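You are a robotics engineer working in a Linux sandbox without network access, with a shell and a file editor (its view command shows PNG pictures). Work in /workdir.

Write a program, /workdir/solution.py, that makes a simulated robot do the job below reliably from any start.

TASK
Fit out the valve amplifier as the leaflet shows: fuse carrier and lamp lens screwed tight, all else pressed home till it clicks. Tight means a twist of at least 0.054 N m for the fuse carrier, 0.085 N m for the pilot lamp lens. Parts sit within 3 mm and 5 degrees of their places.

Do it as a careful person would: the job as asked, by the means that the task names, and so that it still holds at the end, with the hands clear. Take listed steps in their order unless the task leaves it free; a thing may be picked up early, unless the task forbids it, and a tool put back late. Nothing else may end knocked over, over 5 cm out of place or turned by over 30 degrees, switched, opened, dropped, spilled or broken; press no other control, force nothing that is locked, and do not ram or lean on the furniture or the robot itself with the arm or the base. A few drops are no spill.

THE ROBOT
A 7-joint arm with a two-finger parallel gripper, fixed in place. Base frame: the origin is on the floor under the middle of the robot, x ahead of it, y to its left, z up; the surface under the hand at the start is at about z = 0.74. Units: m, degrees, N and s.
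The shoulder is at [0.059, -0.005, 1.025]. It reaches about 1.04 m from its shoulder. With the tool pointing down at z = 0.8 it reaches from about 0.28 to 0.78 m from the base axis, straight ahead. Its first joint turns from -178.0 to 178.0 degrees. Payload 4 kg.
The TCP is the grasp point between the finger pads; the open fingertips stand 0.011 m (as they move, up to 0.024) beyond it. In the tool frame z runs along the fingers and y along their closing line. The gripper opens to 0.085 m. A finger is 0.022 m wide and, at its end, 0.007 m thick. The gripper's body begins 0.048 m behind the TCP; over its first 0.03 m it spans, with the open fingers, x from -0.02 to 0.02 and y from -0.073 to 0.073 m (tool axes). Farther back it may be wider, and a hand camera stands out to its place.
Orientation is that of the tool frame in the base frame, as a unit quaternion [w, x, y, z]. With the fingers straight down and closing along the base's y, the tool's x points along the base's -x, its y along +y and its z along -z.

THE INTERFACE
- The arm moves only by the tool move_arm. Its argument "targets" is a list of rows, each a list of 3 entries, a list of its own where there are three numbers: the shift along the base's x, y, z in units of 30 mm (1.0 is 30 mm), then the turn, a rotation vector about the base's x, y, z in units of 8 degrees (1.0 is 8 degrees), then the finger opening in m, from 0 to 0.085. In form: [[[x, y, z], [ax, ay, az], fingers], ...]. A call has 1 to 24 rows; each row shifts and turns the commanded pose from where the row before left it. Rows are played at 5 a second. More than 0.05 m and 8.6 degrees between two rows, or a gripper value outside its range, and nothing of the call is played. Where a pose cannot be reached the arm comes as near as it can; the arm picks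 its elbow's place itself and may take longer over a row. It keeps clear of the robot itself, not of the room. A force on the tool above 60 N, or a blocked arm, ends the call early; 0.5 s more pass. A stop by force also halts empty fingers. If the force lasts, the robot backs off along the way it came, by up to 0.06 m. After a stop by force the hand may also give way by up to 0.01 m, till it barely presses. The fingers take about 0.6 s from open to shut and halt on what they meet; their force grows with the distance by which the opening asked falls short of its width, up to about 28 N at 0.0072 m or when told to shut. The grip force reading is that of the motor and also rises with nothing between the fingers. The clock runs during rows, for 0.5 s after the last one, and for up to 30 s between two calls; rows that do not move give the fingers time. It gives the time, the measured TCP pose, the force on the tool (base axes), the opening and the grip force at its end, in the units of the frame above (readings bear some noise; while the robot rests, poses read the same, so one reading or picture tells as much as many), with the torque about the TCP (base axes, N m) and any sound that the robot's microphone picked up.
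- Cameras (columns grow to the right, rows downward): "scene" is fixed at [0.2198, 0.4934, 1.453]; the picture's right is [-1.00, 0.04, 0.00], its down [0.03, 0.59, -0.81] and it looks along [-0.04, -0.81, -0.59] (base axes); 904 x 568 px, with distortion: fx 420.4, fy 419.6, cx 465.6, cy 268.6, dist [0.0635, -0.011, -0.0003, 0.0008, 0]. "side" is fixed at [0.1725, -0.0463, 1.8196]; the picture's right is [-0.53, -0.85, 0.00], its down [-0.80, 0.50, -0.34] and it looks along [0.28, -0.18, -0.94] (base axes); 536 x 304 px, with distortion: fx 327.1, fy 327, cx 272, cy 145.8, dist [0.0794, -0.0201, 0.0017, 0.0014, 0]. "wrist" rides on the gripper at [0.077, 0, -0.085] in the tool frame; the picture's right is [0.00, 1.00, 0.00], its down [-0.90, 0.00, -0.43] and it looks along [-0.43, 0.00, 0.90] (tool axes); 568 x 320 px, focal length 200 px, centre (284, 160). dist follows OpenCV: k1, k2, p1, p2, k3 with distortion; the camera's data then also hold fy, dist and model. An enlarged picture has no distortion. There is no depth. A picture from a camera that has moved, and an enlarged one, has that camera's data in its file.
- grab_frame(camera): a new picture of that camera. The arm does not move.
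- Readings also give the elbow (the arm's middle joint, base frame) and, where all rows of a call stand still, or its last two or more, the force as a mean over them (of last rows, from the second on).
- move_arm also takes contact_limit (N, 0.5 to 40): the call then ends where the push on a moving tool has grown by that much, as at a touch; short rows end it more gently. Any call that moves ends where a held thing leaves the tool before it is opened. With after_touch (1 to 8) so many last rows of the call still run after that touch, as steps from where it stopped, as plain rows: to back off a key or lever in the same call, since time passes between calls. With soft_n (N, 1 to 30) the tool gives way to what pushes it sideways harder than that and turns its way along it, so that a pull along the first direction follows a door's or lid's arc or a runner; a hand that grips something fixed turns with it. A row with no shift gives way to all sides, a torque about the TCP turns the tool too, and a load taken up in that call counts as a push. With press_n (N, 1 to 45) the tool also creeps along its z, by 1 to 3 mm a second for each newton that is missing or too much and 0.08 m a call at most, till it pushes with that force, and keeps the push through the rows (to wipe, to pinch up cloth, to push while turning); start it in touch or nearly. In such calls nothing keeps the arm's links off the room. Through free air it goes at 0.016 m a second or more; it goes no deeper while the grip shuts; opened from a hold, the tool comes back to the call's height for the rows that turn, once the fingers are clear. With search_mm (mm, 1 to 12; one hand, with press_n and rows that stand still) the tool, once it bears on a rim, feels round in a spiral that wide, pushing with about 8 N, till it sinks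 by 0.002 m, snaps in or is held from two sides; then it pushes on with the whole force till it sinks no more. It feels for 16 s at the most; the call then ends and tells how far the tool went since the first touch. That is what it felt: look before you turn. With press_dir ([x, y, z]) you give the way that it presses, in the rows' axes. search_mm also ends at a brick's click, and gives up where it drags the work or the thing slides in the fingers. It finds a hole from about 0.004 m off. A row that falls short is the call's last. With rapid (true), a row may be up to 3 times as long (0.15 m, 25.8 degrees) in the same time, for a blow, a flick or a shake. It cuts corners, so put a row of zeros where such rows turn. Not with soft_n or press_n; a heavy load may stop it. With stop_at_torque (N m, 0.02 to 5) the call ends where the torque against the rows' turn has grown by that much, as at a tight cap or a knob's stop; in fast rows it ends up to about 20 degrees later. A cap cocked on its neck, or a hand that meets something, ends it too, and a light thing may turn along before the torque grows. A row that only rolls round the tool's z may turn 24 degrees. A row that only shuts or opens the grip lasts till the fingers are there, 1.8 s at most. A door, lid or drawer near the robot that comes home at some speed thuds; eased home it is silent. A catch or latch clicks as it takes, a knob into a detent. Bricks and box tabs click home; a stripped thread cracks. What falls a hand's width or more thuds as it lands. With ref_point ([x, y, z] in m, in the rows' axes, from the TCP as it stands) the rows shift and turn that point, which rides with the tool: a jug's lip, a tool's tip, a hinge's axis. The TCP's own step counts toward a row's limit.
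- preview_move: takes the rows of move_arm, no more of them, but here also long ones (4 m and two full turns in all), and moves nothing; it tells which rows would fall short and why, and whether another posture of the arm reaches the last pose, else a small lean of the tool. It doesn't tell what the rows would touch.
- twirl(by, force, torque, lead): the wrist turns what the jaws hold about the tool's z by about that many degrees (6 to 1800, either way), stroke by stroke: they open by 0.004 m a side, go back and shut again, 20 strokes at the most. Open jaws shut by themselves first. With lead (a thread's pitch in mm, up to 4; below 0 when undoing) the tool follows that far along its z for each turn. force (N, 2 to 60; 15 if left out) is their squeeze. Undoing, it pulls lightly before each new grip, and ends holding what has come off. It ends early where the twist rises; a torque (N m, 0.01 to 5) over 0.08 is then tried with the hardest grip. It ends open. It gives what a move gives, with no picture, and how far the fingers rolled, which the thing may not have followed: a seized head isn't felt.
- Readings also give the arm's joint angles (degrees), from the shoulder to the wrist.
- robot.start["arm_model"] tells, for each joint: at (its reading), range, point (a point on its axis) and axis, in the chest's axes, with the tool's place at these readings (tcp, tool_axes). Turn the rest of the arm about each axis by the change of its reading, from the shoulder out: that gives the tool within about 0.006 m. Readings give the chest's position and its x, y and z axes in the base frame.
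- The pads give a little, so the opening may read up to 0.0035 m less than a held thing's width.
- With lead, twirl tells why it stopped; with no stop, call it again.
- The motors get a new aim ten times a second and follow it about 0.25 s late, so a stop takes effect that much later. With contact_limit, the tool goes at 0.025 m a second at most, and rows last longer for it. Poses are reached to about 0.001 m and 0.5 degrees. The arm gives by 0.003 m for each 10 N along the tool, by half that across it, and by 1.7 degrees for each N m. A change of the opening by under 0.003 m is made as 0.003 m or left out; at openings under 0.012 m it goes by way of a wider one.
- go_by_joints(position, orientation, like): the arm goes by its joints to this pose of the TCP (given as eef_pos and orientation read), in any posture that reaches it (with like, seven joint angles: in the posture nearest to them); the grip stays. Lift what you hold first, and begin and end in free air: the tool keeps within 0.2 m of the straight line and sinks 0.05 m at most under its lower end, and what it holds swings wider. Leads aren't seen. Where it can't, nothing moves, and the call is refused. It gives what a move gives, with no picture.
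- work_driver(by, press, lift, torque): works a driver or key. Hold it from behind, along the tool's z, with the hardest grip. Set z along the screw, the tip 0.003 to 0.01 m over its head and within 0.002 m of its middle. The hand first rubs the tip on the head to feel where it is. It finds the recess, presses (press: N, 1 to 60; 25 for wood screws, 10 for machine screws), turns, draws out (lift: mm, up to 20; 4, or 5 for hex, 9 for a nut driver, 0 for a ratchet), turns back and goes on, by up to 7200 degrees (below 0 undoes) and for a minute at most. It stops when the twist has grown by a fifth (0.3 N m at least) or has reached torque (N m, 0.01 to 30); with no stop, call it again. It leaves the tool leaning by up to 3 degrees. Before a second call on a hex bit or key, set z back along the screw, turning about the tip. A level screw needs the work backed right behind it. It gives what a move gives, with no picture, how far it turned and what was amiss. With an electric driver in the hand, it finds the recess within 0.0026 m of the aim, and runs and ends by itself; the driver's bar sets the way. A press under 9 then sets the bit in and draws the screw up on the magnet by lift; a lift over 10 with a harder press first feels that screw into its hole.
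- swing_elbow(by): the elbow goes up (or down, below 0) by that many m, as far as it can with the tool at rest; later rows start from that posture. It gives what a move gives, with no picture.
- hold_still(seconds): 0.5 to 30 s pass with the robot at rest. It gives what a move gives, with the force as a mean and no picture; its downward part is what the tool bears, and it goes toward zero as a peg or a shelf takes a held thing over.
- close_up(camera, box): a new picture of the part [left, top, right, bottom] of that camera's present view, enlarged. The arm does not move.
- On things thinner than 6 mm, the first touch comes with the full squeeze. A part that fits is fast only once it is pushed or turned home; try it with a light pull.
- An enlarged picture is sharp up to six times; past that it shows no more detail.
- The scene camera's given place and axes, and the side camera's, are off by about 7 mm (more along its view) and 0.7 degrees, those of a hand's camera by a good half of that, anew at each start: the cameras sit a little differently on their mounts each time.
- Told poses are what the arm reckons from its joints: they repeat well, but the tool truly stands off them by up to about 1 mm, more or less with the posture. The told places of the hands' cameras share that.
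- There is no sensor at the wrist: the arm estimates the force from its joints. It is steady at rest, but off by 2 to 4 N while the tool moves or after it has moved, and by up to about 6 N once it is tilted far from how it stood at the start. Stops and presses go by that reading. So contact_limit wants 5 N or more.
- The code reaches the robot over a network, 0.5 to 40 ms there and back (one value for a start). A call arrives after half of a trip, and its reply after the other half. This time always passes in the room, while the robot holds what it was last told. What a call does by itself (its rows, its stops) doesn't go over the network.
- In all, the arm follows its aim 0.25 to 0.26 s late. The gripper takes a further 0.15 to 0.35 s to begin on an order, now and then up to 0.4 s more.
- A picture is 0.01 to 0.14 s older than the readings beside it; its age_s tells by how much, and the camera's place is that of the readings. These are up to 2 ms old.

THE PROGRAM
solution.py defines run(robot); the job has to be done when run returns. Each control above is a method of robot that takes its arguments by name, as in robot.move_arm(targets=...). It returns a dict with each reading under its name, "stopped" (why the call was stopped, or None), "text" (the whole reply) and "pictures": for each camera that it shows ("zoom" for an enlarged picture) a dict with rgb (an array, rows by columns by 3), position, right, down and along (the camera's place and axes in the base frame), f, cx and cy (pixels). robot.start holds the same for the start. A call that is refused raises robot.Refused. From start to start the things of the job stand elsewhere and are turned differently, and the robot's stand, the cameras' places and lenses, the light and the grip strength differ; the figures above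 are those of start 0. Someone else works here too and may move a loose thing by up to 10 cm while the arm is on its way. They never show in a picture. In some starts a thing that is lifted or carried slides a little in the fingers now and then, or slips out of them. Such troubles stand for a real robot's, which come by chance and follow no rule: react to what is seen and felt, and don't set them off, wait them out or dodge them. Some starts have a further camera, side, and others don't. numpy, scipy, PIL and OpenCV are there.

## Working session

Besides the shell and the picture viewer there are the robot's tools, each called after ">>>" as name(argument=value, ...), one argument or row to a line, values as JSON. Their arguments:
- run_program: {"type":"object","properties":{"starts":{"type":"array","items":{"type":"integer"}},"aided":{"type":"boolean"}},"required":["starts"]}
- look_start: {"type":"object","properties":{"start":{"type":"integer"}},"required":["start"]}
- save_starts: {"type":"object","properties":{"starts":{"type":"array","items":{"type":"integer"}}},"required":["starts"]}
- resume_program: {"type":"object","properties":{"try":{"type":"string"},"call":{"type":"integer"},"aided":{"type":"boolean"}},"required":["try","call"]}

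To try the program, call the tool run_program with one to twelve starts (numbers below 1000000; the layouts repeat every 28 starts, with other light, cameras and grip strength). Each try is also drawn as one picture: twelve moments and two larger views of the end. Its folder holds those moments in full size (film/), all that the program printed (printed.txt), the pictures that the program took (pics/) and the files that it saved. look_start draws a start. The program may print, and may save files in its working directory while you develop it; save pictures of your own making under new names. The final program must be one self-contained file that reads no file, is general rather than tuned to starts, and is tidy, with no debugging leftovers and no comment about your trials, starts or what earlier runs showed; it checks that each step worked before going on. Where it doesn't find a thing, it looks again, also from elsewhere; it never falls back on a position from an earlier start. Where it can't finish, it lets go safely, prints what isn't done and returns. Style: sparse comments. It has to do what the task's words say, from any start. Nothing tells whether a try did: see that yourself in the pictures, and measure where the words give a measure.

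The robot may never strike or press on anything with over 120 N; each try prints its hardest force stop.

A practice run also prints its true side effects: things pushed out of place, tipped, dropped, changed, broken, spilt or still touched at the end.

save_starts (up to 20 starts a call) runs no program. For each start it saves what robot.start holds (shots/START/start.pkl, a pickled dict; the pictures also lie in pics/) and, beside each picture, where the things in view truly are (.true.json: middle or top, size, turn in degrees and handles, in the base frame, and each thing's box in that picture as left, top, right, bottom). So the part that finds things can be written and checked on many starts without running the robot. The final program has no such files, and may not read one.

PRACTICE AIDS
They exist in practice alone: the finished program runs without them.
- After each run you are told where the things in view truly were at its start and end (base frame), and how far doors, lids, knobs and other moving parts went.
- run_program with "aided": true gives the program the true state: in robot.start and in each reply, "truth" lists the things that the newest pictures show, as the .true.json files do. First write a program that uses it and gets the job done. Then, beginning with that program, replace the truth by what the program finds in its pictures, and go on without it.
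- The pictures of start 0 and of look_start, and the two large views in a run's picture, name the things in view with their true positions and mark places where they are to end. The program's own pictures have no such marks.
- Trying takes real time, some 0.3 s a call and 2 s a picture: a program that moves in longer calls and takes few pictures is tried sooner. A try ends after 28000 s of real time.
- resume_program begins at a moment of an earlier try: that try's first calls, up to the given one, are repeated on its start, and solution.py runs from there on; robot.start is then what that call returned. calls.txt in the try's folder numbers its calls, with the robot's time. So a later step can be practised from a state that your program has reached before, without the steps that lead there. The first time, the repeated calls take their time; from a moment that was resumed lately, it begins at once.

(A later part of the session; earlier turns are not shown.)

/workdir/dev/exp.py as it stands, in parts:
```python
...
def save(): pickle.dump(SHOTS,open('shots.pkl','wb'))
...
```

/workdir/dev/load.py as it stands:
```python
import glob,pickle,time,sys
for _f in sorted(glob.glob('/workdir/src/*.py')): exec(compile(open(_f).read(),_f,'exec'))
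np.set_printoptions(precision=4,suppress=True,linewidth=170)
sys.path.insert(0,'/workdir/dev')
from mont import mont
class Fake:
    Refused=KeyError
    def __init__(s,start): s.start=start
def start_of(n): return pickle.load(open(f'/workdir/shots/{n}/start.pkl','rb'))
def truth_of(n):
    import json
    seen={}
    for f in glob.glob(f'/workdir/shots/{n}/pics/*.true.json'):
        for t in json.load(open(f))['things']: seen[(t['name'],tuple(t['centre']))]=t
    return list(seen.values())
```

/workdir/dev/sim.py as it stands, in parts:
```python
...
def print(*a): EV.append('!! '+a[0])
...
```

>>> run_program(
  starts=[14,15,16,17,18,19,20,21,22,23,24,25],
)

```text
start 14: the program ran to its end; ended at 1369 s after 675 calls; force stops 0; side effects: none; picture: runs/021_start14/film.png
truly, at the start (base frame, m): valve shield middle [0.625, -0.048, 0.754], turned -46.0 degrees; small valve middle [0.741, -0.098, 0.79], turned -135.0 degrees; valve shield middle [0.574, -0.081, 0.754], turned 84.0 degrees; small valve middle [0.694, -0.144, 0.79], turned -135.0 degrees; fluted knob middle [0.278, -0.513, 0.763], turned 133.0 degrees; valve shield middle [0.67, 0.008, 0.754], turned 88.0 degrees; black-based power valve middle [0.872, -0.135, 0.755], turned 45.0 degrees; black-based power valve middle [0.561, -0.16, 0.768], turned 61.0 degrees; small valve middle [0.648, -0.191, 0.79], turned -135.0 degrees; brown-based rectifier valve middle [0.744, -0.194, 0.804], turned -135.0 degrees; fuse carrier middle [0.258, -0.817, 0.749], turned 144.0 degrees; pilot bulb middle [0.228, -0.681, 0.788], turned -135.0 degrees; fluted knob middle [0.111, -0.493, 0.749], turned 38.0 degrees; pilot lamp lens middle [0.081, -0.545, 0.755], turned 121.0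 degrees; fluted knob middle [0.177, -0.465, 0.749], turned 128.0 degrees; fluted knob middle [0.205, -0.412, 0.749], turned 65.0 degrees
truly, at the end (base frame, m): valve shield middle [0.513, -0.401, 0.834], turned 170.0 degrees; small valve middle [0.513, -0.401, 0.833], turned -168.0 degrees; valve shield middle [0.55, -0.364, 0.834], turned -58.0 degrees; small valve middle [0.586, -0.327, 0.833], turned -150.0 degrees; fluted knob middle [0.44, -0.389, 0.816], turned 149.0 degrees; valve shield middle [0.586, -0.327, 0.834], turned 118.0 degrees; black-based power valve middle [0.473, -0.446, 0.838], turned -125.0 degrees; black-based power valve middle [0.426, -0.493, 0.838], turned 125.0 degrees; small valve middle [0.55, -0.364, 0.833], turned -154.0 degrees; brown-based rectifier valve middle [0.511, -0.513, 0.845], turned -165.0 degrees; fuse carrier middle [0.472, -0.552, 0.804], turned 7.0 degrees; fluted knob middle [0.474, -0.355, 0.816], turned 83.0 degrees; pilot lamp lens middle [0.373, -0.456, 0.819], turned 158.0 degrees; fluted knob middle [0.508, -0.321, 0.816], turned 173.0 degrees; fluted knob middle [0.542, -0.287, 0.816], turned 117.0 degrees; fluted knob middle [0.406, -0.423, 0.816], turned 56.0 degrees

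start 15: the program ran to its end; ended at 1566 s after 786 calls; force stops 0; side effects: none; picture: runs/021_start15/film.png
truly, at the start (base frame, m): valve shield middle [0.592, -0.016, 0.754], turned 154.0 degrees; small valve middle [0.812, -0.027, 0.79], turned -135.0 degrees; valve shield middle [0.74, 0.077, 0.754], turned 139.0 degrees; small valve middle [0.765, -0.074, 0.79], turned -135.0 degrees; fluted knob middle [0.144, -0.458, 0.749], turned 99.0 degrees; valve shield middle [0.699, 0.144, 0.754], turned -91.0 degrees; black-based power valve middle [0.944, -0.045, 0.755], turned 12.0 degrees; black-based power valve middle [0.733, -0.21, 0.791], turned 127.0 degrees; small valve middle [0.718, -0.12, 0.79], turned -135.0 degrees; brown-based rectifier valve middle [0.815, -0.123, 0.804], turned -135.0 degrees; fuse carrier middle [0.503, -0.597, 0.763], turned 110.0 degrees; pilot bulb middle [0.299, -0.61, 0.788], turned -135.0 degrees; fluted knob middle [0.276, -0.359, 0.749], turned -114.0 degrees; pilot lamp lens middle [0.241, -0.404, 0.755], turned 122.0 degrees; fluted knob middle [0.157, -0.515, 0.749], turned 143.0 degrees; fluted knob middle [0.255, -0.566, 0.763], turned -135.0 degrees
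truly, at the end (base frame, m): valve shield middle [0.584, -0.33, 0.834], turned -178.0 degrees; small valve middle [0.583, -0.33, 0.833], turned -165.0 degrees; valve shield middle [0.62, -0.294, 0.834], turned -147.0 degrees; small valve middle [0.62, -0.293, 0.833], turned -165.0 degrees; fluted knob middle [0.511, -0.318, 0.816], turned 144.0 degrees; valve shield middle [0.657, -0.257, 0.834], turned -46.0 degrees; black-based power valve middle [0.497, -0.422, 0.838], turned -164.0 degrees; black-based power valve middle [0.544, -0.376, 0.837], turned 93.0 degrees; small valve middle [0.657, -0.257, 0.833], turned -150.0 degrees; brown-based rectifier valve middle [0.582, -0.442, 0.845], turned -165.0 degrees; fuse carrier middle [0.542, -0.482, 0.804], turned 66.0 degrees; fluted knob middle [0.579, -0.25, 0.816], turned -84.0 degrees; pilot lamp lens middle [0.443, -0.385, 0.819], turned 144.0 degrees; fluted knob middle [0.545, -0.284, 0.816], turned -172.0 degrees; fluted knob middle [0.613, -0.216, 0.816], turned -92.0 degrees; fluted knob middle [0.477, -0.352, 0.816], turned -152.0 degrees
cream knob, dial 1: a cream knob seems to have been moved
cream knob, dial 1: a cream knob is not where it was

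start 16: the program ran to its end; ended at 1611 s after 805 calls; force stops 0; side effects: none; picture: runs/021_start16/film.png
truly, at the start (base frame, m): valve shield middle [0.524, -0.072, 0.754], turned -151.0 degrees; small valve middle [0.741, -0.098, 0.79], turned -135.0 degrees; valve shield middle [0.565, -0.116, 0.754], turned 151.0 degrees; small valve middle [0.694, -0.144, 0.79], turned -135.0 degrees; fluted knob middle [0.264, -0.5, 0.763], turned 8.0 degrees; valve shield middle [0.64, 0.016, 0.754], turned 65.0 degrees; black-based power valve middle [0.791, -0.147, 0.797], turned -135.0 degrees; black-based power valve middle [0.747, -0.342, 0.77], turned -136.0 degrees; small valve middle [0.648, -0.191, 0.79], turned -135.0 degrees; brown-based rectifier valve middle [0.744, -0.194, 0.804], turned -135.0 degrees; fuse carrier middle [0.271, -0.723, 0.778], turned -135.0 degrees; pilot bulb middle [0.228, -0.681, 0.788], turned -135.0 degrees; fluted knob middle [0.284, -0.402, 0.749], turned 50.0 degrees; pilot lamp lens middle [0.08, -0.558, 0.755], turned 102.0 degrees; fluted knob middle [0.207, -0.461, 0.75], turned 175.0 degrees; fluted knob middle [0.103, -0.518, 0.749], turned -64.0 degrees
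truly, at the end (base frame, m): valve shield middle [0.55, -0.364, 0.834], turned 61.0 degrees; small valve middle [0.513, -0.401, 0.833], turned -166.0 degrees; valve shield middle [0.513, -0.401, 0.834], turned 33.0 degrees; small valve middle [0.549, -0.364, 0.833], turned -151.0 degrees; fluted knob middle [0.508, -0.321, 0.816], turned 53.0 degrees; valve shield middle [0.586, -0.327, 0.834], turned 103.0 degrees; black-based power valve middle [0.473, -0.446, 0.838], turned -165.0 degrees; black-based power valve middle [0.426, -0.493, 0.838], turned -143.0 degrees; small valve middle [0.586, -0.327, 0.833], turned -152.0 degrees; brown-based rectifier valve middle [0.511, -0.513, 0.844], turned -165.0 degrees; fuse carrier middle [0.472, -0.552, 0.804], turned -103.0 degrees; fluted knob middle [0.474, -0.355, 0.816], turned 50.0 degrees; pilot lamp lens middle [0.373, -0.456, 0.819], turned 138.0 degrees; fluted knob middle [0.44, -0.389, 0.816], turned 147.0 degrees; fluted knob middle [0.406, -0.423, 0.816], turned -18.0 degrees; fluted knob middle [0.542, -0.287, 0.816], turned 5.0 degrees
valve shield, ECC83 1: a valve shield seems to have been moved
valve shield, ECC83 2: a valve shield is not where it was

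start 17: the program ran to its end; ended at 1642 s after 834 calls; force stops 0; side effects: none; picture: runs/021_start17/film.png
truly, at the start (base frame, m): valve shield middle [0.734, -0.013, 0.761], turned 100.0 degrees; small valve middle [0.847, -0.062, 0.79], turned -135.0 degrees; valve shield middle [0.655, -0.026, 0.754], turned -174.0 degrees; small valve middle [0.8, -0.109, 0.79], turned -135.0 degrees; fluted knob middle [0.412, -0.484, 0.763], turned -135.0 degrees; valve shield middle [0.722, 0.053, 0.754], turned 60.0 degrees; black-based power valve middle [0.848, -0.29, 0.769], turned -103.0 degrees; black-based power valve middle [0.803, -0.205, 0.797], turned -135.0 degrees; small valve middle [0.754, -0.156, 0.79], turned -135.0 degrees; brown-based rectifier valve middle [0.637, -0.158, 0.772], turned -58.0 degrees; fuse carrier middle [0.377, -0.688, 0.778], turned -135.0 degrees; pilot bulb middle [0.334, -0.646, 0.788], turned -135.0 degrees; fluted knob middle [0.22, -0.523, 0.749], turned -150.0 degrees; pilot lamp lens middle [0.192, -0.558, 0.755], turned 37.0 degrees; fluted knob middle [0.333, -0.425, 0.749], turned 64.0 degrees; fluted knob middle [0.354, -0.352, 0.749], turned 88.0 degrees
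truly, at the end (base frame, m): valve shield middle [0.692, -0.292, 0.834], turned 122.0 degrees; small valve middle [0.655, -0.329, 0.833], turned -178.0 degrees; valve shield middle [0.619, -0.366, 0.834], turned 170.0 degrees; small valve middle [0.618, -0.365, 0.833], turned -150.0 degrees; fluted knob middle [0.546, -0.354, 0.816], turned -60.0 degrees; valve shield middle [0.656, -0.329, 0.834], turned 123.0 degrees; black-based power valve middle [0.532, -0.458, 0.838], turned 168.0 degrees; black-based power valve middle [0.579, -0.411, 0.838], turned -166.0 degrees; small valve middle [0.692, -0.292, 0.833], turned -151.0 degrees; brown-based rectifier valve middle [0.617, -0.477, 0.845], turned 174.0 degrees; fuse carrier middle [0.578, -0.517, 0.804], turned -114.0 degrees; pilot bulb middle [0.479, -0.421, 0.814], turned -124.0 degrees; fluted knob middle [0.614, -0.286, 0.816], turned -104.0 degrees; pilot lamp lens middle [0.479, -0.421, 0.819], turned 61.0 degrees; fluted knob middle [0.58, -0.32, 0.816], turned 80.0 degrees; fluted knob middle [0.512, -0.388, 0.816], turned 88.0 degrees
cream knob, dial 1: the cream knob slipped out
handle, right grommets: the handle is out of the hand's reach
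handle, right grommets: the handle is out of the hand's reach
handle, right grommets: a handle seems to have been moved

start 18: the program ran to its end; ended at 1484 s after 748 calls; force stops 0; side effects: none; picture: runs/021_start18/film.png
truly, at the start (base frame, m): valve shield middle [0.671, -0.144, 0.784], turned -135.0 degrees; small valve middle [0.812, -0.098, 0.79], turned -135.0 degrees; valve shield middle [0.641, -0.074, 0.754], turned 68.0 degrees; small valve middle [0.765, -0.144, 0.79], turned -135.0 degrees; fluted knob middle [0.301, -0.379, 0.749], turned -168.0 degrees; valve shield middle [0.697, -0.035, 0.754], turned 151.0 degrees; black-based power valve middle [0.861, -0.147, 0.797], turned -135.0 degrees; black-based power valve middle [0.794, -0.31, 0.77], turned -84.0 degrees; small valve middle [0.718, -0.191, 0.79], turned -135.0 degrees; brown-based rectifier valve middle [0.815, -0.194, 0.804], turned -135.0 degrees; fuse carrier middle [0.236, -0.686, 0.756], turned -20.0 degrees; pilot bulb middle [0.299, -0.681, 0.788], turned -135.0 degrees; fluted knob middle [0.238, -0.516, 0.749], turned 179.0 degrees; pilot lamp lens middle [0.118, -0.576, 0.755], turned -71.0 degrees; fluted knob middle [0.18, -0.54, 0.749], turned 55.0 degrees; fluted knob middle [0.197, -0.664, 0.749], turned 115.0 degrees
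truly, at the end (base frame, m): valve shield middle [0.657, -0.327, 0.834], turned -151.0 degrees; small valve middle [0.583, -0.401, 0.833], turned 180.0 degrees; valve shield middle [0.583, -0.401, 0.834], turned 131.0 degrees; small valve middle [0.62, -0.364, 0.833], turned -153.0 degrees; fluted knob middle [0.511, -0.389, 0.816], turned -167.0 degrees; valve shield middle [0.62, -0.364, 0.834], turned -166.0 degrees; black-based power valve middle [0.544, -0.446, 0.838], turned -177.0 degrees; black-based power valve middle [0.497, -0.493, 0.838], turned 68.0 degrees; small valve middle [0.657, -0.327, 0.833], turned -151.0 degrees; brown-based rectifier valve middle [0.582, -0.513, 0.845], turned -164.0 degrees; fuse carrier middle [0.542, -0.552, 0.804], turned 112.0 degrees; fluted knob middle [0.545, -0.355, 0.816], turned -146.0 degrees; pilot lamp lens middle [0.443, -0.456, 0.819], turned -22.0 degrees; fluted knob middle [0.578, -0.321, 0.816], turned 99.0 degrees; fluted knob middle [0.477, -0.423, 0.816], turned 176.0 degrees; fluted knob middle [0.612, -0.287, 0.816], turned 143.0 degrees
black knob, dial 3: a black knob seems to have been moved

start 19: the program ran to its end; ended at 1803 s after 881 calls; force stops 0; side effects: none; picture: runs/021_start19/film.png
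truly, at the start (base frame, m): valve shield middle [0.564, -0.094, 0.754], turned 112.0 degrees; small valve middle [0.741, -0.098, 0.79], turned -135.0 degrees; valve shield middle [0.643, 0.032, 0.754], turned -90.0 degrees; small valve middle [0.694, -0.144, 0.79], turned -135.0 degrees; fluted knob middle [0.22, -0.441, 0.749], turned -143.0 degrees; valve shield middle [0.601, -0.031, 0.754], turned 116.0 degrees; black-based power valve middle [0.791, -0.147, 0.797], turned -135.0 degrees; black-based power valve middle [0.704, -0.299, 0.769], turned 125.0 degrees; small valve middle [0.648, -0.191, 0.79], turned -135.0 degrees; brown-based rectifier valve middle [0.744, -0.194, 0.804], turned -135.0 degrees; fuse carrier middle [0.271, -0.723, 0.778], turned -135.0 degrees; pilot bulb middle [0.228, -0.681, 0.788], turned -135.0 degrees; fluted knob middle [0.104, -0.496, 0.749], turned 129.0 degrees; pilot lamp lens middle [0.103, -0.571, 0.755], turned 168.0 degrees; fluted knob middle [0.161, -0.499, 0.749], turned -57.0 degrees; fluted knob middle [0.287, -0.396, 0.749], turned -79.0 degrees
truly, at the end (base frame, m): valve shield middle [0.513, -0.401, 0.834], turned 153.0 degrees; small valve middle [0.513, -0.401, 0.833], turned -166.0 degrees; valve shield middle [0.586, -0.327, 0.834], turned 69.0 degrees; small valve middle [0.549, -0.364, 0.833], turned -151.0 degrees; fluted knob middle [0.474, -0.355, 0.816], turned -113.0 degrees; valve shield middle [0.55, -0.364, 0.834], turned -179.0 degrees; black-based power valve middle [0.473, -0.446, 0.838], turned -166.0 degrees; black-based power valve middle [0.426, -0.493, 0.838], turned -141.0 degrees; small valve middle [0.586, -0.327, 0.833], turned -150.0 degrees; brown-based rectifier valve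 middle [0.512, -0.513, 0.845], turned -165.0 degrees; fuse carrier middle [0.472, -0.552, 0.804], turned -102.0 degrees; fluted knob middle [0.44, -0.389, 0.816], turned 165.0 degrees; pilot lamp lens middle [0.373, -0.456, 0.819], turned -165.0 degrees; fluted knob middle [0.508, -0.321, 0.816], turned -11.0 degrees; fluted knob middle [0.542, -0.287, 0.816], turned -51.0 degrees; fluted knob middle [0.406, -0.423, 0.816], turned -39.0 degrees
black knob, dial 2: a black knob is not where it was
black knob, dial 4: the black knob slipped out
valve shield, ECC83 1: the valve shield slipped out

start 20: the program ran to its end; ended at 2657 s after 1212 calls; force stops 0; side effects: none; picture: runs/021_start20/film.png
truly, at the start (base frame, m): valve shield middle [0.549, -0.132, 0.762], turned 161.0 degrees; small valve middle [0.741, -0.098, 0.79], turned -135.0 degrees; valve shield middle [0.716, 0.011, 0.754], turned -48.0 degrees; small valve middle [0.694, -0.144, 0.79], turned -135.0 degrees; fluted knob middle [0.283, -0.489, 0.763], turned -127.0 degrees; valve shield middle [0.619, -0.059, 0.754], turned -115.0 degrees; black-based power valve middle [0.791, -0.147, 0.797], turned -135.0 degrees; black-based power valve middle [0.767, -0.338, 0.769], turned 112.0 degrees; small valve middle [0.648, -0.191, 0.79], turned -135.0 degrees; brown-based rectifier valve middle [0.662, -0.276, 0.772], turned -105.0 degrees; fuse carrier middle [0.424, -0.646, 0.763], turned -28.0 degrees; pilot bulb middle [0.228, -0.681, 0.788], turned -135.0 degrees; fluted knob middle [0.153, -0.499, 0.749], turned 11.0 degrees; pilot lamp lens middle [0.086, -0.639, 0.755], turned 37.0 degrees; fluted knob middle [0.223, -0.449, 0.751], turned 15.0 degrees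; fluted knob middle [0.194, -0.438, 0.749], turned 57.0 degrees
truly, at the end (base frame, m): valve shield middle [0.586, -0.327, 0.834], turned -147.0 degrees; small valve middle [0.513, -0.401, 0.833], turned -166.0 degrees; valve shield middle [0.513, -0.401, 0.834], turned -131.0 degrees; small valve middle [0.549, -0.364, 0.833], turned -150.0 degrees; fluted knob middle [0.474, -0.355, 0.816], turned -83.0 degrees; valve shield middle [0.55, -0.364, 0.834], turned -154.0 degrees; black-based power valve middle [0.473, -0.446, 0.838], turned -165.0 degrees; black-based power valve middle [0.426, -0.493, 0.838], turned -157.0 degrees; small valve middle [0.586, -0.327, 0.833], turned -151.0 degrees; brown-based rectifier valve middle [0.662, -0.276, 0.772], turned -105.0 degrees; fuse carrier middle [0.419, -0.64, 0.764], turned -24.0 degrees; fluted knob middle [0.508, -0.321, 0.816], turned 55.0 degrees; pilot lamp lens middle [0.373, -0.456, 0.819], turned 82.0 degrees; fluted knob middle [0.44, -0.389, 0.816], turned -52.0 degrees; fluted knob middle [0.406, -0.423, 0.816], turned 86.0 degrees; fluted knob middle [0.542, -0.287, 0.816], turned -104.0 degrees
fuse carrier, FUSE: the fuse carrier is out of the hand's reach
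fuse carrier, FUSE: the fuse carrier is out of the hand's reach
fuse carrier, FUSE: the fuse carrier is out of the hand's reach
fuse carrier, FUSE: the fuse carrier is out of the hand's reach
fuse carrier, FUSE: the fuse carrier is out of the hand's reach
fuse carrier, FUSE: the fuse carrier is out of the hand's reach
fuse carrier, FUSE: the fingers missed the fuse carrier
fuse carrier, FUSE: the fuse carrier is out of the hand's reach
fuse carrier, FUSE: the fuse carrier is out of the hand's reach
rectifier, 5Y3: the rectifier is out of the hand's reach
rectifier, 5Y3: the rectifier is out of the hand's reach
rectifier, 5Y3: the rectifier is out of the hand's reach
rectifier, 5Y3: the rectifier is out of the hand's reach
rectifier, 5Y3: the rectifier is out of the hand's reach
rectifier, 5Y3: the rectifier is out of the hand's reach
rectifier, 5Y3: the rectifier is out of the hand's reach
rectifier, 5Y3: the rectifier is out of the hand's reach
rectifier, 5Y3: the rectifier is out of the hand's reach
not done: fuse carrier, FUSE
not done: rectifier, 5Y3

start 21: the program ran to its end; ended at 1367 s after 687 calls; force stops 0; side effects: none; picture: runs/021_start21/film.png
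truly, at the start (base frame, m): valve shield middle [0.621, -0.024, 0.754], turned -39.0 degrees; small valve middle [0.741, -0.098, 0.79], turned -135.0 degrees; valve shield middle [0.535, -0.108, 0.754], turned -126.0 degrees; small valve middle [0.694, -0.144, 0.79], turned -135.0 degrees; fluted knob middle [0.098, -0.539, 0.749], turned 33.0 degrees; valve shield middle [0.671, 0.013, 0.754], turned 24.0 degrees; black-based power valve middle [0.791, -0.147, 0.797], turned -135.0 degrees; black-based power valve middle [0.665, -0.283, 0.791], turned -112.0 degrees; small valve middle [0.648, -0.191, 0.79], turned -135.0 degrees; brown-based rectifier valve middle [0.744, -0.194, 0.804], turned -135.0 degrees; fuse carrier middle [0.27, -0.813, 0.749], turned 4.0 degrees; pilot bulb middle [0.228, -0.681, 0.788], turned -135.0 degrees; fluted knob middle [0.047, -0.568, 0.749], turned -18.0 degrees; pilot lamp lens middle [0.139, -0.51, 0.755], turned -22.0 degrees; fluted knob middle [0.227, -0.46, 0.75], turned -169.0 degrees; fluted knob middle [0.2, -0.483, 0.749], turned -146.0 degrees
truly, at the end (base frame, m): valve shield middle [0.513, -0.401, 0.834], turned 176.0 degrees; small valve middle [0.513, -0.401, 0.833], turned -166.0 degrees; valve shield middle [0.549, -0.364, 0.834], turned 130.0 degrees; small valve middle [0.586, -0.328, 0.833], turned -150.0 degrees; fluted knob middle [0.508, -0.321, 0.816], turned 92.0 degrees; valve shield middle [0.586, -0.328, 0.834], turned 118.0 degrees; black-based power valve middle [0.426, -0.493, 0.838], turned -179.0 degrees; black-based power valve middle [0.473, -0.446, 0.838], turned -162.0 degrees; small valve middle [0.549, -0.364, 0.833], turned -151.0 degrees; brown-based rectifier valve middle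 [0.511, -0.513, 0.845], turned -164.0 degrees; fuse carrier middle [0.472, -0.552, 0.804], turned 129.0 degrees; fluted knob middle [0.474, -0.355, 0.816], turned 26.0 degrees; pilot lamp lens middle [0.373, -0.456, 0.819], turned -21.0 degrees; fluted knob middle [0.44, -0.389, 0.816], turned 151.0 degrees; fluted knob middle [0.406, -0.423, 0.816], turned -131.0 degrees; fluted knob middle [0.542, -0.287, 0.816], turned 113.0 degrees

start 22: the program ran to its end; ended at 1563 s after 797 calls; force stops 0; side effects: none; picture: runs/021_start22/film.png
truly, at the start (base frame, m): valve shield middle [0.706, -0.037, 0.784], turned -135.0 degrees; small valve middle [0.847, 0.008, 0.79], turned -135.0 degrees; valve shield middle [0.774, 0.109, 0.754], turned 116.0 degrees; small valve middle [0.8, -0.038, 0.79], turned -135.0 degrees; fluted knob middle [0.33, -0.27, 0.749], turned -6.0 degrees; valve shield middle [0.638, 0.021, 0.754], turned 23.0 degrees; black-based power valve middle [0.969, 0.044, 0.755], turned -87.0 degrees; black-based power valve middle [0.803, -0.134, 0.797], turned -135.0 degrees; small valve middle [0.754, -0.085, 0.79], turned -135.0 degrees; brown-based rectifier valve middle [0.645, -0.082, 0.773], turned -118.0 degrees; fuse carrier middle [0.541, -0.556, 0.763], turned -104.0 degrees; pilot bulb middle [0.334, -0.575, 0.788], turned -135.0 degrees; fluted knob middle [0.293, -0.333, 0.749], turned 86.0 degrees; pilot lamp lens middle [0.418, -0.326, 0.769], turned -145.0 degrees; fluted knob middle [0.193, -0.525, 0.749], turned -17.0 degrees; fluted knob middle [0.158, -0.457, 0.749], turned 71.0 degrees
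truly, at the end (base frame, m): valve shield middle [0.692, -0.221, 0.834], turned -160.0 degrees; small valve middle [0.619, -0.295, 0.833], turned -150.0 degrees; valve shield middle [0.656, -0.258, 0.834], turned 76.0 degrees; small valve middle [0.655, -0.258, 0.833], turned -153.0 degrees; fluted knob middle [0.614, -0.215, 0.816], turned 24.0 degrees; valve shield middle [0.619, -0.295, 0.834], turned 123.0 degrees; black-based power valve middle [0.532, -0.387, 0.838], turned -52.0 degrees; black-based power valve middle [0.579, -0.34, 0.838], turned -149.0 degrees; small valve middle [0.692, -0.221, 0.833], turned -149.0 degrees; brown-based rectifier valve middle [0.616, -0.406, 0.845], turned 172.0 degrees; fuse carrier middle [0.578, -0.446, 0.804], turned 18.0 degrees; fluted knob middle [0.58, -0.249, 0.816], turned 120.0 degrees; pilot lamp lens middle [0.479, -0.35, 0.819], turned -140.0 degrees; fluted knob middle [0.546, -0.283, 0.816], turned -45.0 degrees; fluted knob middle [0.648, -0.181, 0.816], turned 133.0 degrees; fluted knob middle [0.512, -0.317, 0.816], turned 126.0 degrees
black knob, dial 4: the black knob slipped out

start 23: the program ran to its end; ended at 2039 s after 966 calls; force stops 0; side effects: none; picture: runs/021_start23/film.png
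truly, at the start (base frame, m): valve shield middle [0.66, 0.012, 0.754], turned 129.0 degrees; small valve middle [0.812, -0.027, 0.79], turned -135.0 degrees; valve shield middle [0.72, 0.106, 0.754], turned 91.0 degrees; small valve middle [0.765, -0.074, 0.79], turned -135.0 degrees; fluted knob middle [0.37, -0.438, 0.763], turned 138.0 degrees; valve shield middle [0.718, -0.026, 0.784], turned -135.0 degrees; black-based power valve middle [0.73, -0.196, 0.77], turned -47.0 degrees; black-based power valve middle [0.642, -0.086, 0.77], turned 15.0 degrees; small valve middle [0.718, -0.12, 0.79], turned -135.0 degrees; brown-based rectifier valve middle [0.815, -0.123, 0.804], turned -135.0 degrees; fuse carrier middle [0.243, -0.651, 0.749], turned -81.0 degrees; pilot bulb middle [0.299, -0.61, 0.788], turned -135.0 degrees; fluted knob middle [0.168, -0.462, 0.749], turned -72.0 degrees; pilot lamp lens middle [0.214, -0.525, 0.769], turned -135.0 degrees; fluted knob middle [0.344, -0.321, 0.749], turned -111.0 degrees; fluted knob middle [0.166, -0.581, 0.749], turned 42.0 degrees
truly, at the end (base frame, m): valve shield middle [0.62, -0.294, 0.834], turned -105.0 degrees; small valve middle [0.584, -0.33, 0.833], turned -166.0 degrees; valve shield middle [0.584, -0.33, 0.834], turned -136.0 degrees; small valve middle [0.62, -0.294, 0.833], turned -166.0 degrees; fluted knob middle [0.511, -0.318, 0.816], turned -178.0 degrees; valve shield middle [0.657, -0.257, 0.834], turned -165.0 degrees; black-based power valve middle [0.728, -0.198, 0.769], turned -124.0 degrees; black-based power valve middle [0.544, -0.376, 0.838], turned -125.0 degrees; small valve middle [0.657, -0.257, 0.833], turned -153.0 degrees; brown-based rectifier valve middle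 [0.582, -0.442, 0.845], turned -165.0 degrees; fuse carrier middle [0.543, -0.482, 0.804], turned -48.0 degrees; fluted knob middle [0.545, -0.284, 0.816], turned -26.0 degrees; pilot lamp lens middle [0.444, -0.386, 0.819], turned -98.0 degrees; fluted knob middle [0.579, -0.25, 0.816], turned -96.0 degrees; fluted knob middle [0.477, -0.352, 0.816], turned 72.0 degrees; fluted knob middle [0.612, -0.216, 0.816], turned -89.0 degrees
fuse carrier, FUSE: a fuse carrier seems to have been moved
fuse carrier, FUSE: a fuse carrier is not where it was
power valve, right 6V6: the power valve is out of the hand's reach
power valve, right 6V6: the power valve is out of the hand's reach
power valve, right 6V6: the power valve is out of the hand's reach
power valve, right 6V6: the power valve is out of the hand's reach
power valve, right 6V6: the power valve is out of the hand's reach
power valve, right 6V6: the power valve is out of the hand's reach
power valve, right 6V6: the power valve is out of the hand's reach
power valve, right 6V6: the power valve is out of the hand's reach
power valve, right 6V6: the power valve is out of the hand's reach
not done: power valve, right 6V6

start 24: the program ran to its end; ended at 2427 s after 1113 calls; force stops 0; side effects: none; picture: runs/021_start24/film.png
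truly, at the start (base frame, m): valve shield middle [0.756, 0.098, 0.754], turned -138.0 degrees; small valve middle [0.812, -0.027, 0.79], turned -135.0 degrees; valve shield middle [0.623, -0.047, 0.754], turned 30.0 degrees; small valve middle [0.765, -0.074, 0.79], turned -135.0 degrees; fluted knob middle [0.18, -0.585, 0.749], turned 135.0 degrees; valve shield middle [0.659, 0.059, 0.754], turned 5.0 degrees; black-based power valve middle [0.841, -0.269, 0.769], turned 40.0 degrees; black-based power valve middle [0.711, -0.182, 0.769], turned -150.0 degrees; small valve middle [0.718, -0.12, 0.79], turned -135.0 degrees; brown-based rectifier valve middle [0.815, -0.123, 0.804], turned -135.0 degrees; fuse carrier middle [0.478, -0.587, 0.763], turned -38.0 degrees; pilot bulb middle [0.299, -0.61, 0.788], turned -135.0 degrees; fluted knob middle [0.197, -0.438, 0.749], turned -148.0 degrees; pilot lamp lens middle [0.223, -0.403, 0.755], turned -151.0 degrees; fluted knob middle [0.354, -0.324, 0.749], turned 84.0 degrees; fluted knob middle [0.284, -0.336, 0.749], turned 121.0 degrees
truly, at the end (base frame, m): valve shield middle [0.657, -0.257, 0.834], turned 108.0 degrees; small valve middle [0.583, -0.33, 0.833], turned -165.0 degrees; valve shield middle [0.583, -0.33, 0.834], turned 135.0 degrees; small valve middle [0.62, -0.294, 0.833], turned -165.0 degrees; fluted knob middle [0.511, -0.318, 0.816], turned -149.0 degrees; valve shield middle [0.62, -0.294, 0.834], turned 117.0 degrees; black-based power valve middle [0.544, -0.376, 0.838], turned -159.0 degrees; black-based power valve middle [0.711, -0.182, 0.769], turned -150.0 degrees; small valve middle [0.657, -0.257, 0.833], turned -150.0 degrees; brown-based rectifier valve middle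 [0.582, -0.442, 0.845], turned -165.0 degrees; fuse carrier middle [0.543, -0.482, 0.804], turned 64.0 degrees; pilot bulb middle [0.443, -0.386, 0.814], turned -105.0 degrees; fluted knob middle [0.579, -0.25, 0.816], turned -103.0 degrees; pilot lamp lens middle [0.443, -0.386, 0.819], turned -114.0 degrees; fluted knob middle [0.545, -0.284, 0.816], turned 99.0 degrees; fluted knob middle [0.477, -0.352, 0.816], turned 144.0 degrees
cream knob, dial 1: a cream knob seems to have been moved
cream knob, dial 5: a cream knob is not where it was
power valve, right 6V6: the power valve is out of the hand's reach
power valve, right 6V6: the power valve is out of the hand's reach
power valve, right 6V6: the power valve is out of the hand's reach
power valve, right 6V6: the power valve is out of the hand's reach
power valve, right 6V6: the power valve is out of the hand's reach
power valve, right 6V6: the power valve is out of the hand's reach
power valve, right 6V6: the power valve is out of the hand's reach
power valve, right 6V6: the power valve is out of the hand's reach
power valve, right 6V6: the power valve is out of the hand's reach
not done: power valve, right 6V6

start 25: the program ran to its end; ended at 1438 s after 730 calls; force stops 0; side effects: none; picture: runs/021_start25/film.png
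truly, at the start (base frame, m): valve shield middle [0.684, 0.012, 0.754], turned 14.0 degrees; small valve middle [0.776, -0.062, 0.79], turned -135.0 degrees; valve shield middle [0.729, -0.015, 0.784], turned -135.0 degrees; small valve middle [0.73, -0.109, 0.79], turned -135.0 degrees; fluted knob middle [0.22, -0.429, 0.749], turned 71.0 degrees; valve shield middle [0.71, 0.074, 0.754], turned 51.0 degrees; black-based power valve middle [0.918, -0.088, 0.755], turned 90.0 degrees; black-based power valve middle [0.58, -0.135, 0.768], turned 59.0 degrees; small valve middle [0.683, -0.156, 0.79], turned -135.0 degrees; brown-based rectifier valve middle [0.779, -0.158, 0.804], turned -135.0 degrees; fuse carrier middle [0.478, -0.639, 0.763], turned -110.0 degrees; pilot bulb middle [0.264, -0.646, 0.788], turned -135.0 degrees; fluted knob middle [0.199, -0.471, 0.749], turned 58.0 degrees; pilot lamp lens middle [0.112, -0.588, 0.755], turned 15.0 degrees; fluted knob middle [0.342, -0.38, 0.763], turned -123.0 degrees; fluted knob middle [0.219, -0.601, 0.763], turned -135.0 degrees
truly, at the end (base frame, m): valve shield middle [0.585, -0.329, 0.834], turned 119.0 degrees; small valve middle [0.548, -0.365, 0.833], turned -165.0 degrees; valve shield middle [0.622, -0.292, 0.834], turned -165.0 degrees; small valve middle [0.622, -0.292, 0.833], turned -150.0 degrees; fluted knob middle [0.509, -0.32, 0.816], turned 116.0 degrees; valve shield middle [0.548, -0.366, 0.834], turned 121.0 degrees; black-based power valve middle [0.508, -0.411, 0.838], turned -109.0 degrees; black-based power valve middle [0.462, -0.457, 0.838], turned 84.0 degrees; small valve middle [0.585, -0.329, 0.833], turned -150.0 degrees; brown-based rectifier valve middle [0.547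, -0.477, 0.845], turned -164.0 degrees; fuse carrier middle [0.507, -0.517, 0.804], turned 61.0 degrees; fluted knob middle [0.543, -0.286, 0.816], turned 103.0 degrees; pilot lamp lens middle [0.408, -0.421, 0.819], turned 82.0 degrees; fluted knob middle [0.475, -0.353, 0.816], turned -128.0 degrees; fluted knob middle [0.577, -0.252, 0.816], turned -91.0 degrees; fluted knob middle [0.441, -0.387, 0.816], turned 153.0 degrees
black knob, dial 4: a black knob seems to have been moved
```

```bash
cd /workdir && head -5 runs/021_start20/calls.txt; ls runs/021_start20/pics | wc -l; python3 - <<'E'
import json,glob,numpy as np
from PIL import Image
def best(run,P,n=3):
    out=[]
    for f in sorted(glob.glob(f'runs/{run}/pics/*_zoom.json')):
        J=json.load(open(f)); J=J.get('camera',J)
        d=np.array(P)-np.array(J['position']); z=d@np.array(J['along'])
        u=d@np.array(J['right'])/z*J['f']+J['cx']; v=d@np.array(J['down'])/z*J['f']+J['cy']
        if z>0 and abs(u-284)<60 and abs(v-160)<60 and z/J['f']<0.00055: out.append(f[:-5]+'.png')
    return out[:n]
rows=[best('021_start20',(0.424,-0.646,0.763)),best('021_start20',(0.662,-0.276,0.772)),best('021_start23',(0.729,-0.197,0.77)),best('021_start24',(0.711,-0.182,0.769))]
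print(rows)
Image.fromarray(np.vstack([np.hstack([np.array(Image.open(f).convert('RGB')) for f in r]) for r in rows])).resize((1400,1052)).save('tmp/a.png')
E
```

```text
1 7.1 s go_by_joints
2 8.1 s hold_still
3 8.1 s grab_frame
4 8.2 s grab_frame
5 11.6 s move_arm
712
[['runs/021_start20/pics/131_zoom.png', 'runs/021_start20/pics/133_zoom.png', 'runs/021_start20/pics/137_zoom.png'], ['runs/021_start20/pics/1002_zoom.png', 'runs/021_start20/pics/1006_zoom.png', 'runs/021_start20/pics/1009_zoom.png'], ['runs/021_start23/pics/735_zoom.png', 'runs/021_start23/pics/737_zoom.png', 'runs/021_start23/pics/739_zoom.png'], ['runs/021_start24/pics/1000_zoom.png', 'runs/021_start24/pics/1004_zoom.png', 'runs/021_start24/pics/1006_zoom.png']]
```

View /workdir/tmp/a.png

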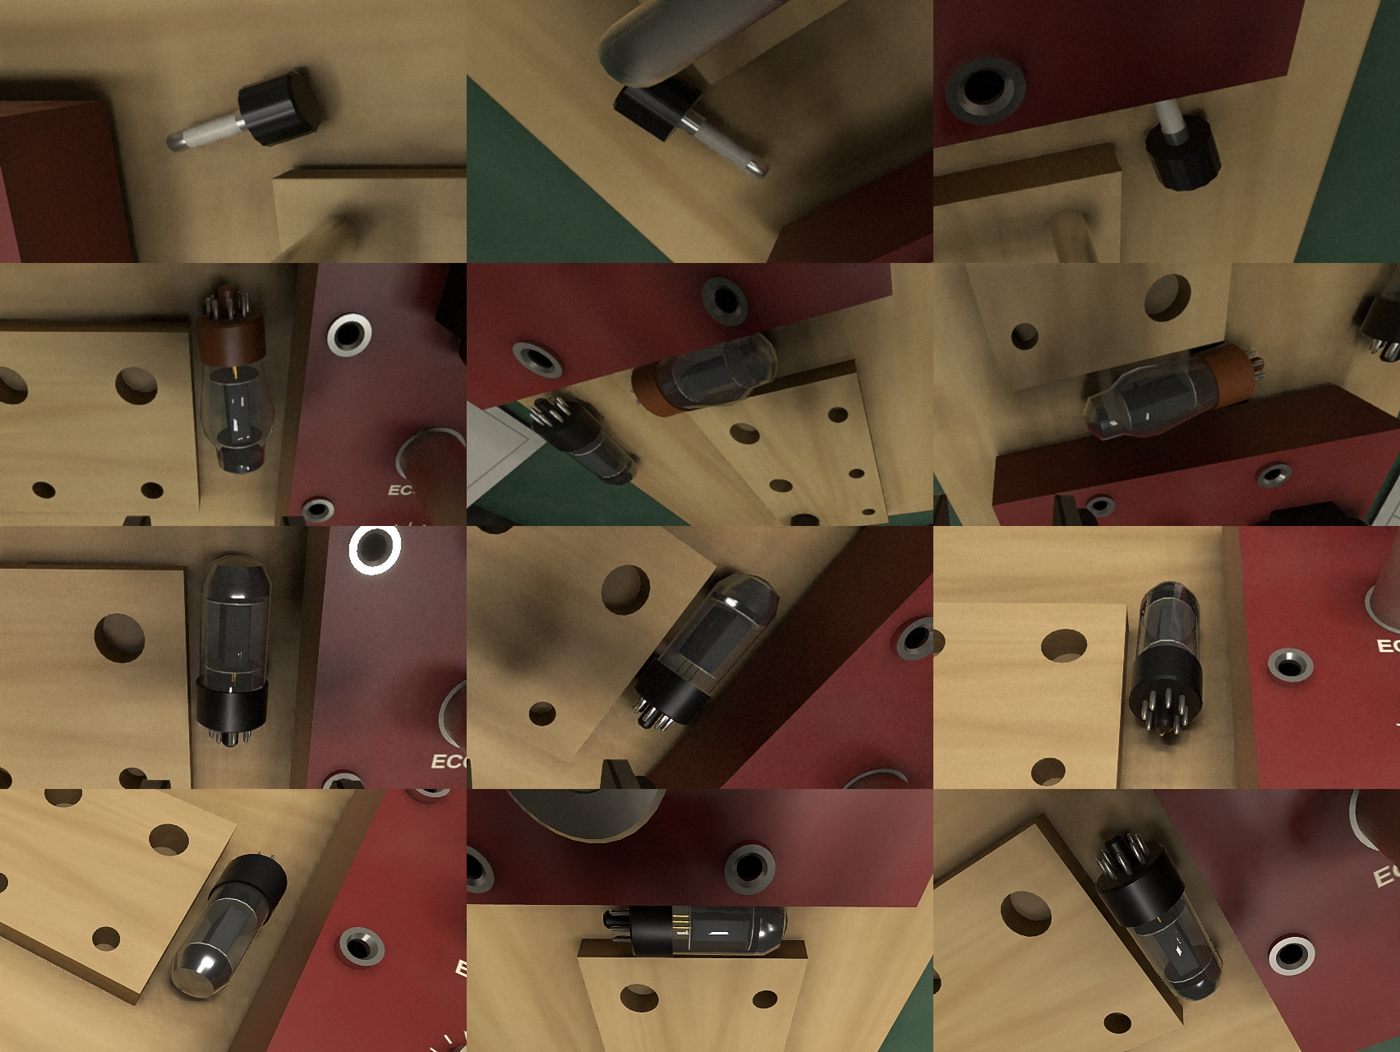

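```bash
cd /workdir && cat dev/sim.py; grep -h "^bench" runs/019_*/log.txt | sed 's/.*shoulder//' ; sed -n 1,12p dev/exp.py
```

```text
"""kinematic dry run: python3 dev/sim.py '[(parts layout, stand layout, seed)]'"""
exec(open('/workdir/dev/exp.py').read())
KN={k.name:k for k in ALL}
def gd(k): return f"tilt {k.grasp.tilt:3.0f} cam{'+' if k.grasp.r[2,0]>0 else '-'} w {k.grasp.width*1000:.0f} open {k.opening*1000:.0f} lean {angle_between(k.r[:,2],-UP):3.0f} cost {k.cost:.1f}"
class Sim:
    Refused=KeyError
    def __init__(s,n): s.start=start_of(n); s.rd={k:v for k,v in s.start.items() if k!='pictures'}; s.t=0
    def set(s,p,r,w):
        A=s.F.arm; q,room=A.kin.inverse(p,r,s.rd['joint angles'][4])
        if room<-14: q,room=A.kin.inverse(p,r)
        s.rd=dict(s.rd,eef_pos=(A.origin+A.axes@p).tolist(),orientation=np.roll(Rotation.from_matrix(A.axes@r).as_quat(),1).tolist(),width=w,stopped=None,text='')
        s.rd['joint angles']=list(q); s.rd['fingers rolled']=700; return s.rd
    def move_arm(s,targets,**k):
        A=s.F.arm; p,r=A.p,A.r
        for sh,sp,w in targets:
            p=p+np.array(sh)@A.axes*0.03; r=Rotation.from_rotvec(np.array(sp)@A.axes*8,degrees=True).as_matrix()@r; s.t+=0.2
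            if 'contact_limit' in k and A.load is not None and s.laying:
                p[2]+=max(0,TABLE-A.load.carried(p,r).skin()[:,2].min())
            s.set(p,r,w or s.gw)
        return s.rd
    def swing_elbow(s,by): return s.rd
    def twirl(s,**k): return dict(s.rd,text='rose to the torque')
def patch(cls,name,g):
    f=getattr(cls,name); setattr(cls,name,lambda s,*a,**k:g(f,s,*a,**k))
EV=[]
def ex(f,s,part):
    side=bearing(part.axis) if abs(part.axis[2])<0.9 else 0
    for sd in (side,45),(side+(90 if abs(side)>90 else -90),40),(side+180,45): s.eyes.go_and_see(part.middle,slant(*sd),0.2,0.07,part)
    for seat in SEATS:
        if stands_in(part,seat): return part
    return part
patch(Scout,'examine',ex); patch(Scout,'confirm',lambda *a:None); patch(Scout,'survey',lambda *a:None); patch(Eyes,'wrist',lambda *a,**k:None)
if hasattr(Scout,'in_hand'): patch(Scout,'in_hand',lambda *a:None)
def grip(f,s,part,pick):
    s.arm.robot.gw=pick.grasp.width
    if pick.cost>5 or '-v' in sys.argv: EV.append(f'grip {desc(part)[:-8]} {gd(pick)}')
    return f(s,part,pick)
patch(Hands,'grip',grip)
def push(f,s,*a): s.arm.snapped=True
patch(Hands,'push',push)
def pd(f,s):
    s.arm.robot.laying=True; b=f(s); s.arm.robot.laying=False; b.laid=1; EV.append('put '+desc(b)[:-8]); return b
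patch(Hands,'put_down',pd)
def tr(f,s,*a,**k):
    ok=f(s,*a,**k)
    if not ok: EV.append('noway '+sys._getframe(2).f_code.co_name)
    return ok
patch(Mover,'travel',tr)
locate_bench=lambda *a:None
def print(*a): EV.append('!! '+a[0])
def scatter(W,seed):
    ch=np.random.default_rng(seed)
    for i in ch.choice(len(W.loose),6,replace=False):
        old=W.loose[i]
        if old.kind is HANDLE: continue
        for _ in range(200):
            ax=UP if not old.kind.peg and ch.random()<0.4 else heading(ch.uniform(0,360)); m=old.middle+ch.uniform(0.03,0.1)*heading(ch.uniform(0,360))
            b=Part.about(old.kind,m,ax,0.3); b=b.moved((0.80-b.skin()[:,2].min())*UP)
            while W.distance(b.skin(),without=old).min()>0.0006 and b.middle[2]>0.7: b=b.moved(-MM*UP)
            low=b.skin()[:,2].min()
            if min(abs(low-TABLE),abs(low-BOARD))<0.0012 and rest_gaps(b.kind,b.middle[None],b.axis[None],W)[1][0]<0.003: W.loose[i]=b; break
if __name__=='__main__':
  import builtins
  for n,m,seed in eval(sys.argv[1]):
    R=Sim(m); F=R.F=Fitter(R); R.laying=False; o,yaw,F.eyes.mount=pickle.load(open(f'/workdir/dev/cal{m}.pkl','rb')); F.arm.set_bench(o,yaw); W=F.world
    F.arm.reading=R.set(np.array([0,-0.2,1.0]),hand_axes(90),0.085); F.arm.sync()
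    W.loose=[Part(KN[k],f,a,s) for k,f,a,s in pickle.load(open(f'data/{n}/found.pkl','rb'))]; W.heaps=pickle.load(open(f'data/{n}/heap.pkl','rb')); W.unseen=[]; F.stale=False
    if seed: scatter(W,seed)
    EV.clear(); t0=time.time(); F.work()
    builtins.print(f'== {n} {m} {seed} open {len(F.open_seats)} cpu {time.time()-t0:.0f} motion {R.t:.0f}',flush=True)
    for e,g in itertools.groupby(EV):
        c=len(list(g))
        if '-q' not in sys.argv or e[:2] in('!!',): builtins.print('   ',e,'x%d'%c if c>1 else '',flush=True)
 [ 0.1235 -0.6151  1.0243]
 [ 0.1229 -0.6152  1.0246]
 [ 0.0584 -0.664   1.0245]
 [ 0.0224 -0.6162  1.0241]
 [ 0.1229 -0.6161  1.0244]
 [ 0.0724 -0.6147  1.0244]
 [ 0.0739 -0.6657  1.0243]
 [ 0.0577 -0.6646  1.0246]
 [ 0.124  -0.6166  1.0243]
 [ 0.0714 -0.6151  1.0247]
 [ 0.0236 -0.6149  1.0244]
 [ 0.0584 -0.6656  1.0245]
exec(open('/workdir/dev/load.py').read())
SHOTS=[]
def brief(arm,tag=''):
    r=arm.reading
    skip=('time','eef_pos','orientation','force','ft_torque','width','grasp_force','joint angles','elbow','joints allow','chest','mean force')
    extra=[l for l in r['text'].split('\n') if not l.startswith(skip)]
    print(tag,r['time'],(arm.p*1000).round(1),'F',arm.force.round(1),'T',r['ft_torque'],'w',r['width'],r['grasp_force'],'J',np.round(r['joint angles']).astype(int),extra or '')
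def keep(v,tag=''):
    v.tag=tag; SHOTS.append(dict(v.picture,tag=tag,at=v.at,axes=v.axes,hand=getattr(v,'hand',None))); return v
def save(): pickle.dump(SHOTS,open('shots.pkl','wb'))
def fixed_zoom(arm,point,zoom=6,cam='scene'):
    pic=arm.robot.start['pictures'][cam] if 'pictures' in arm.robot.start and cam in arm.robot.start['pictures'] else START['pictures'][cam]
```

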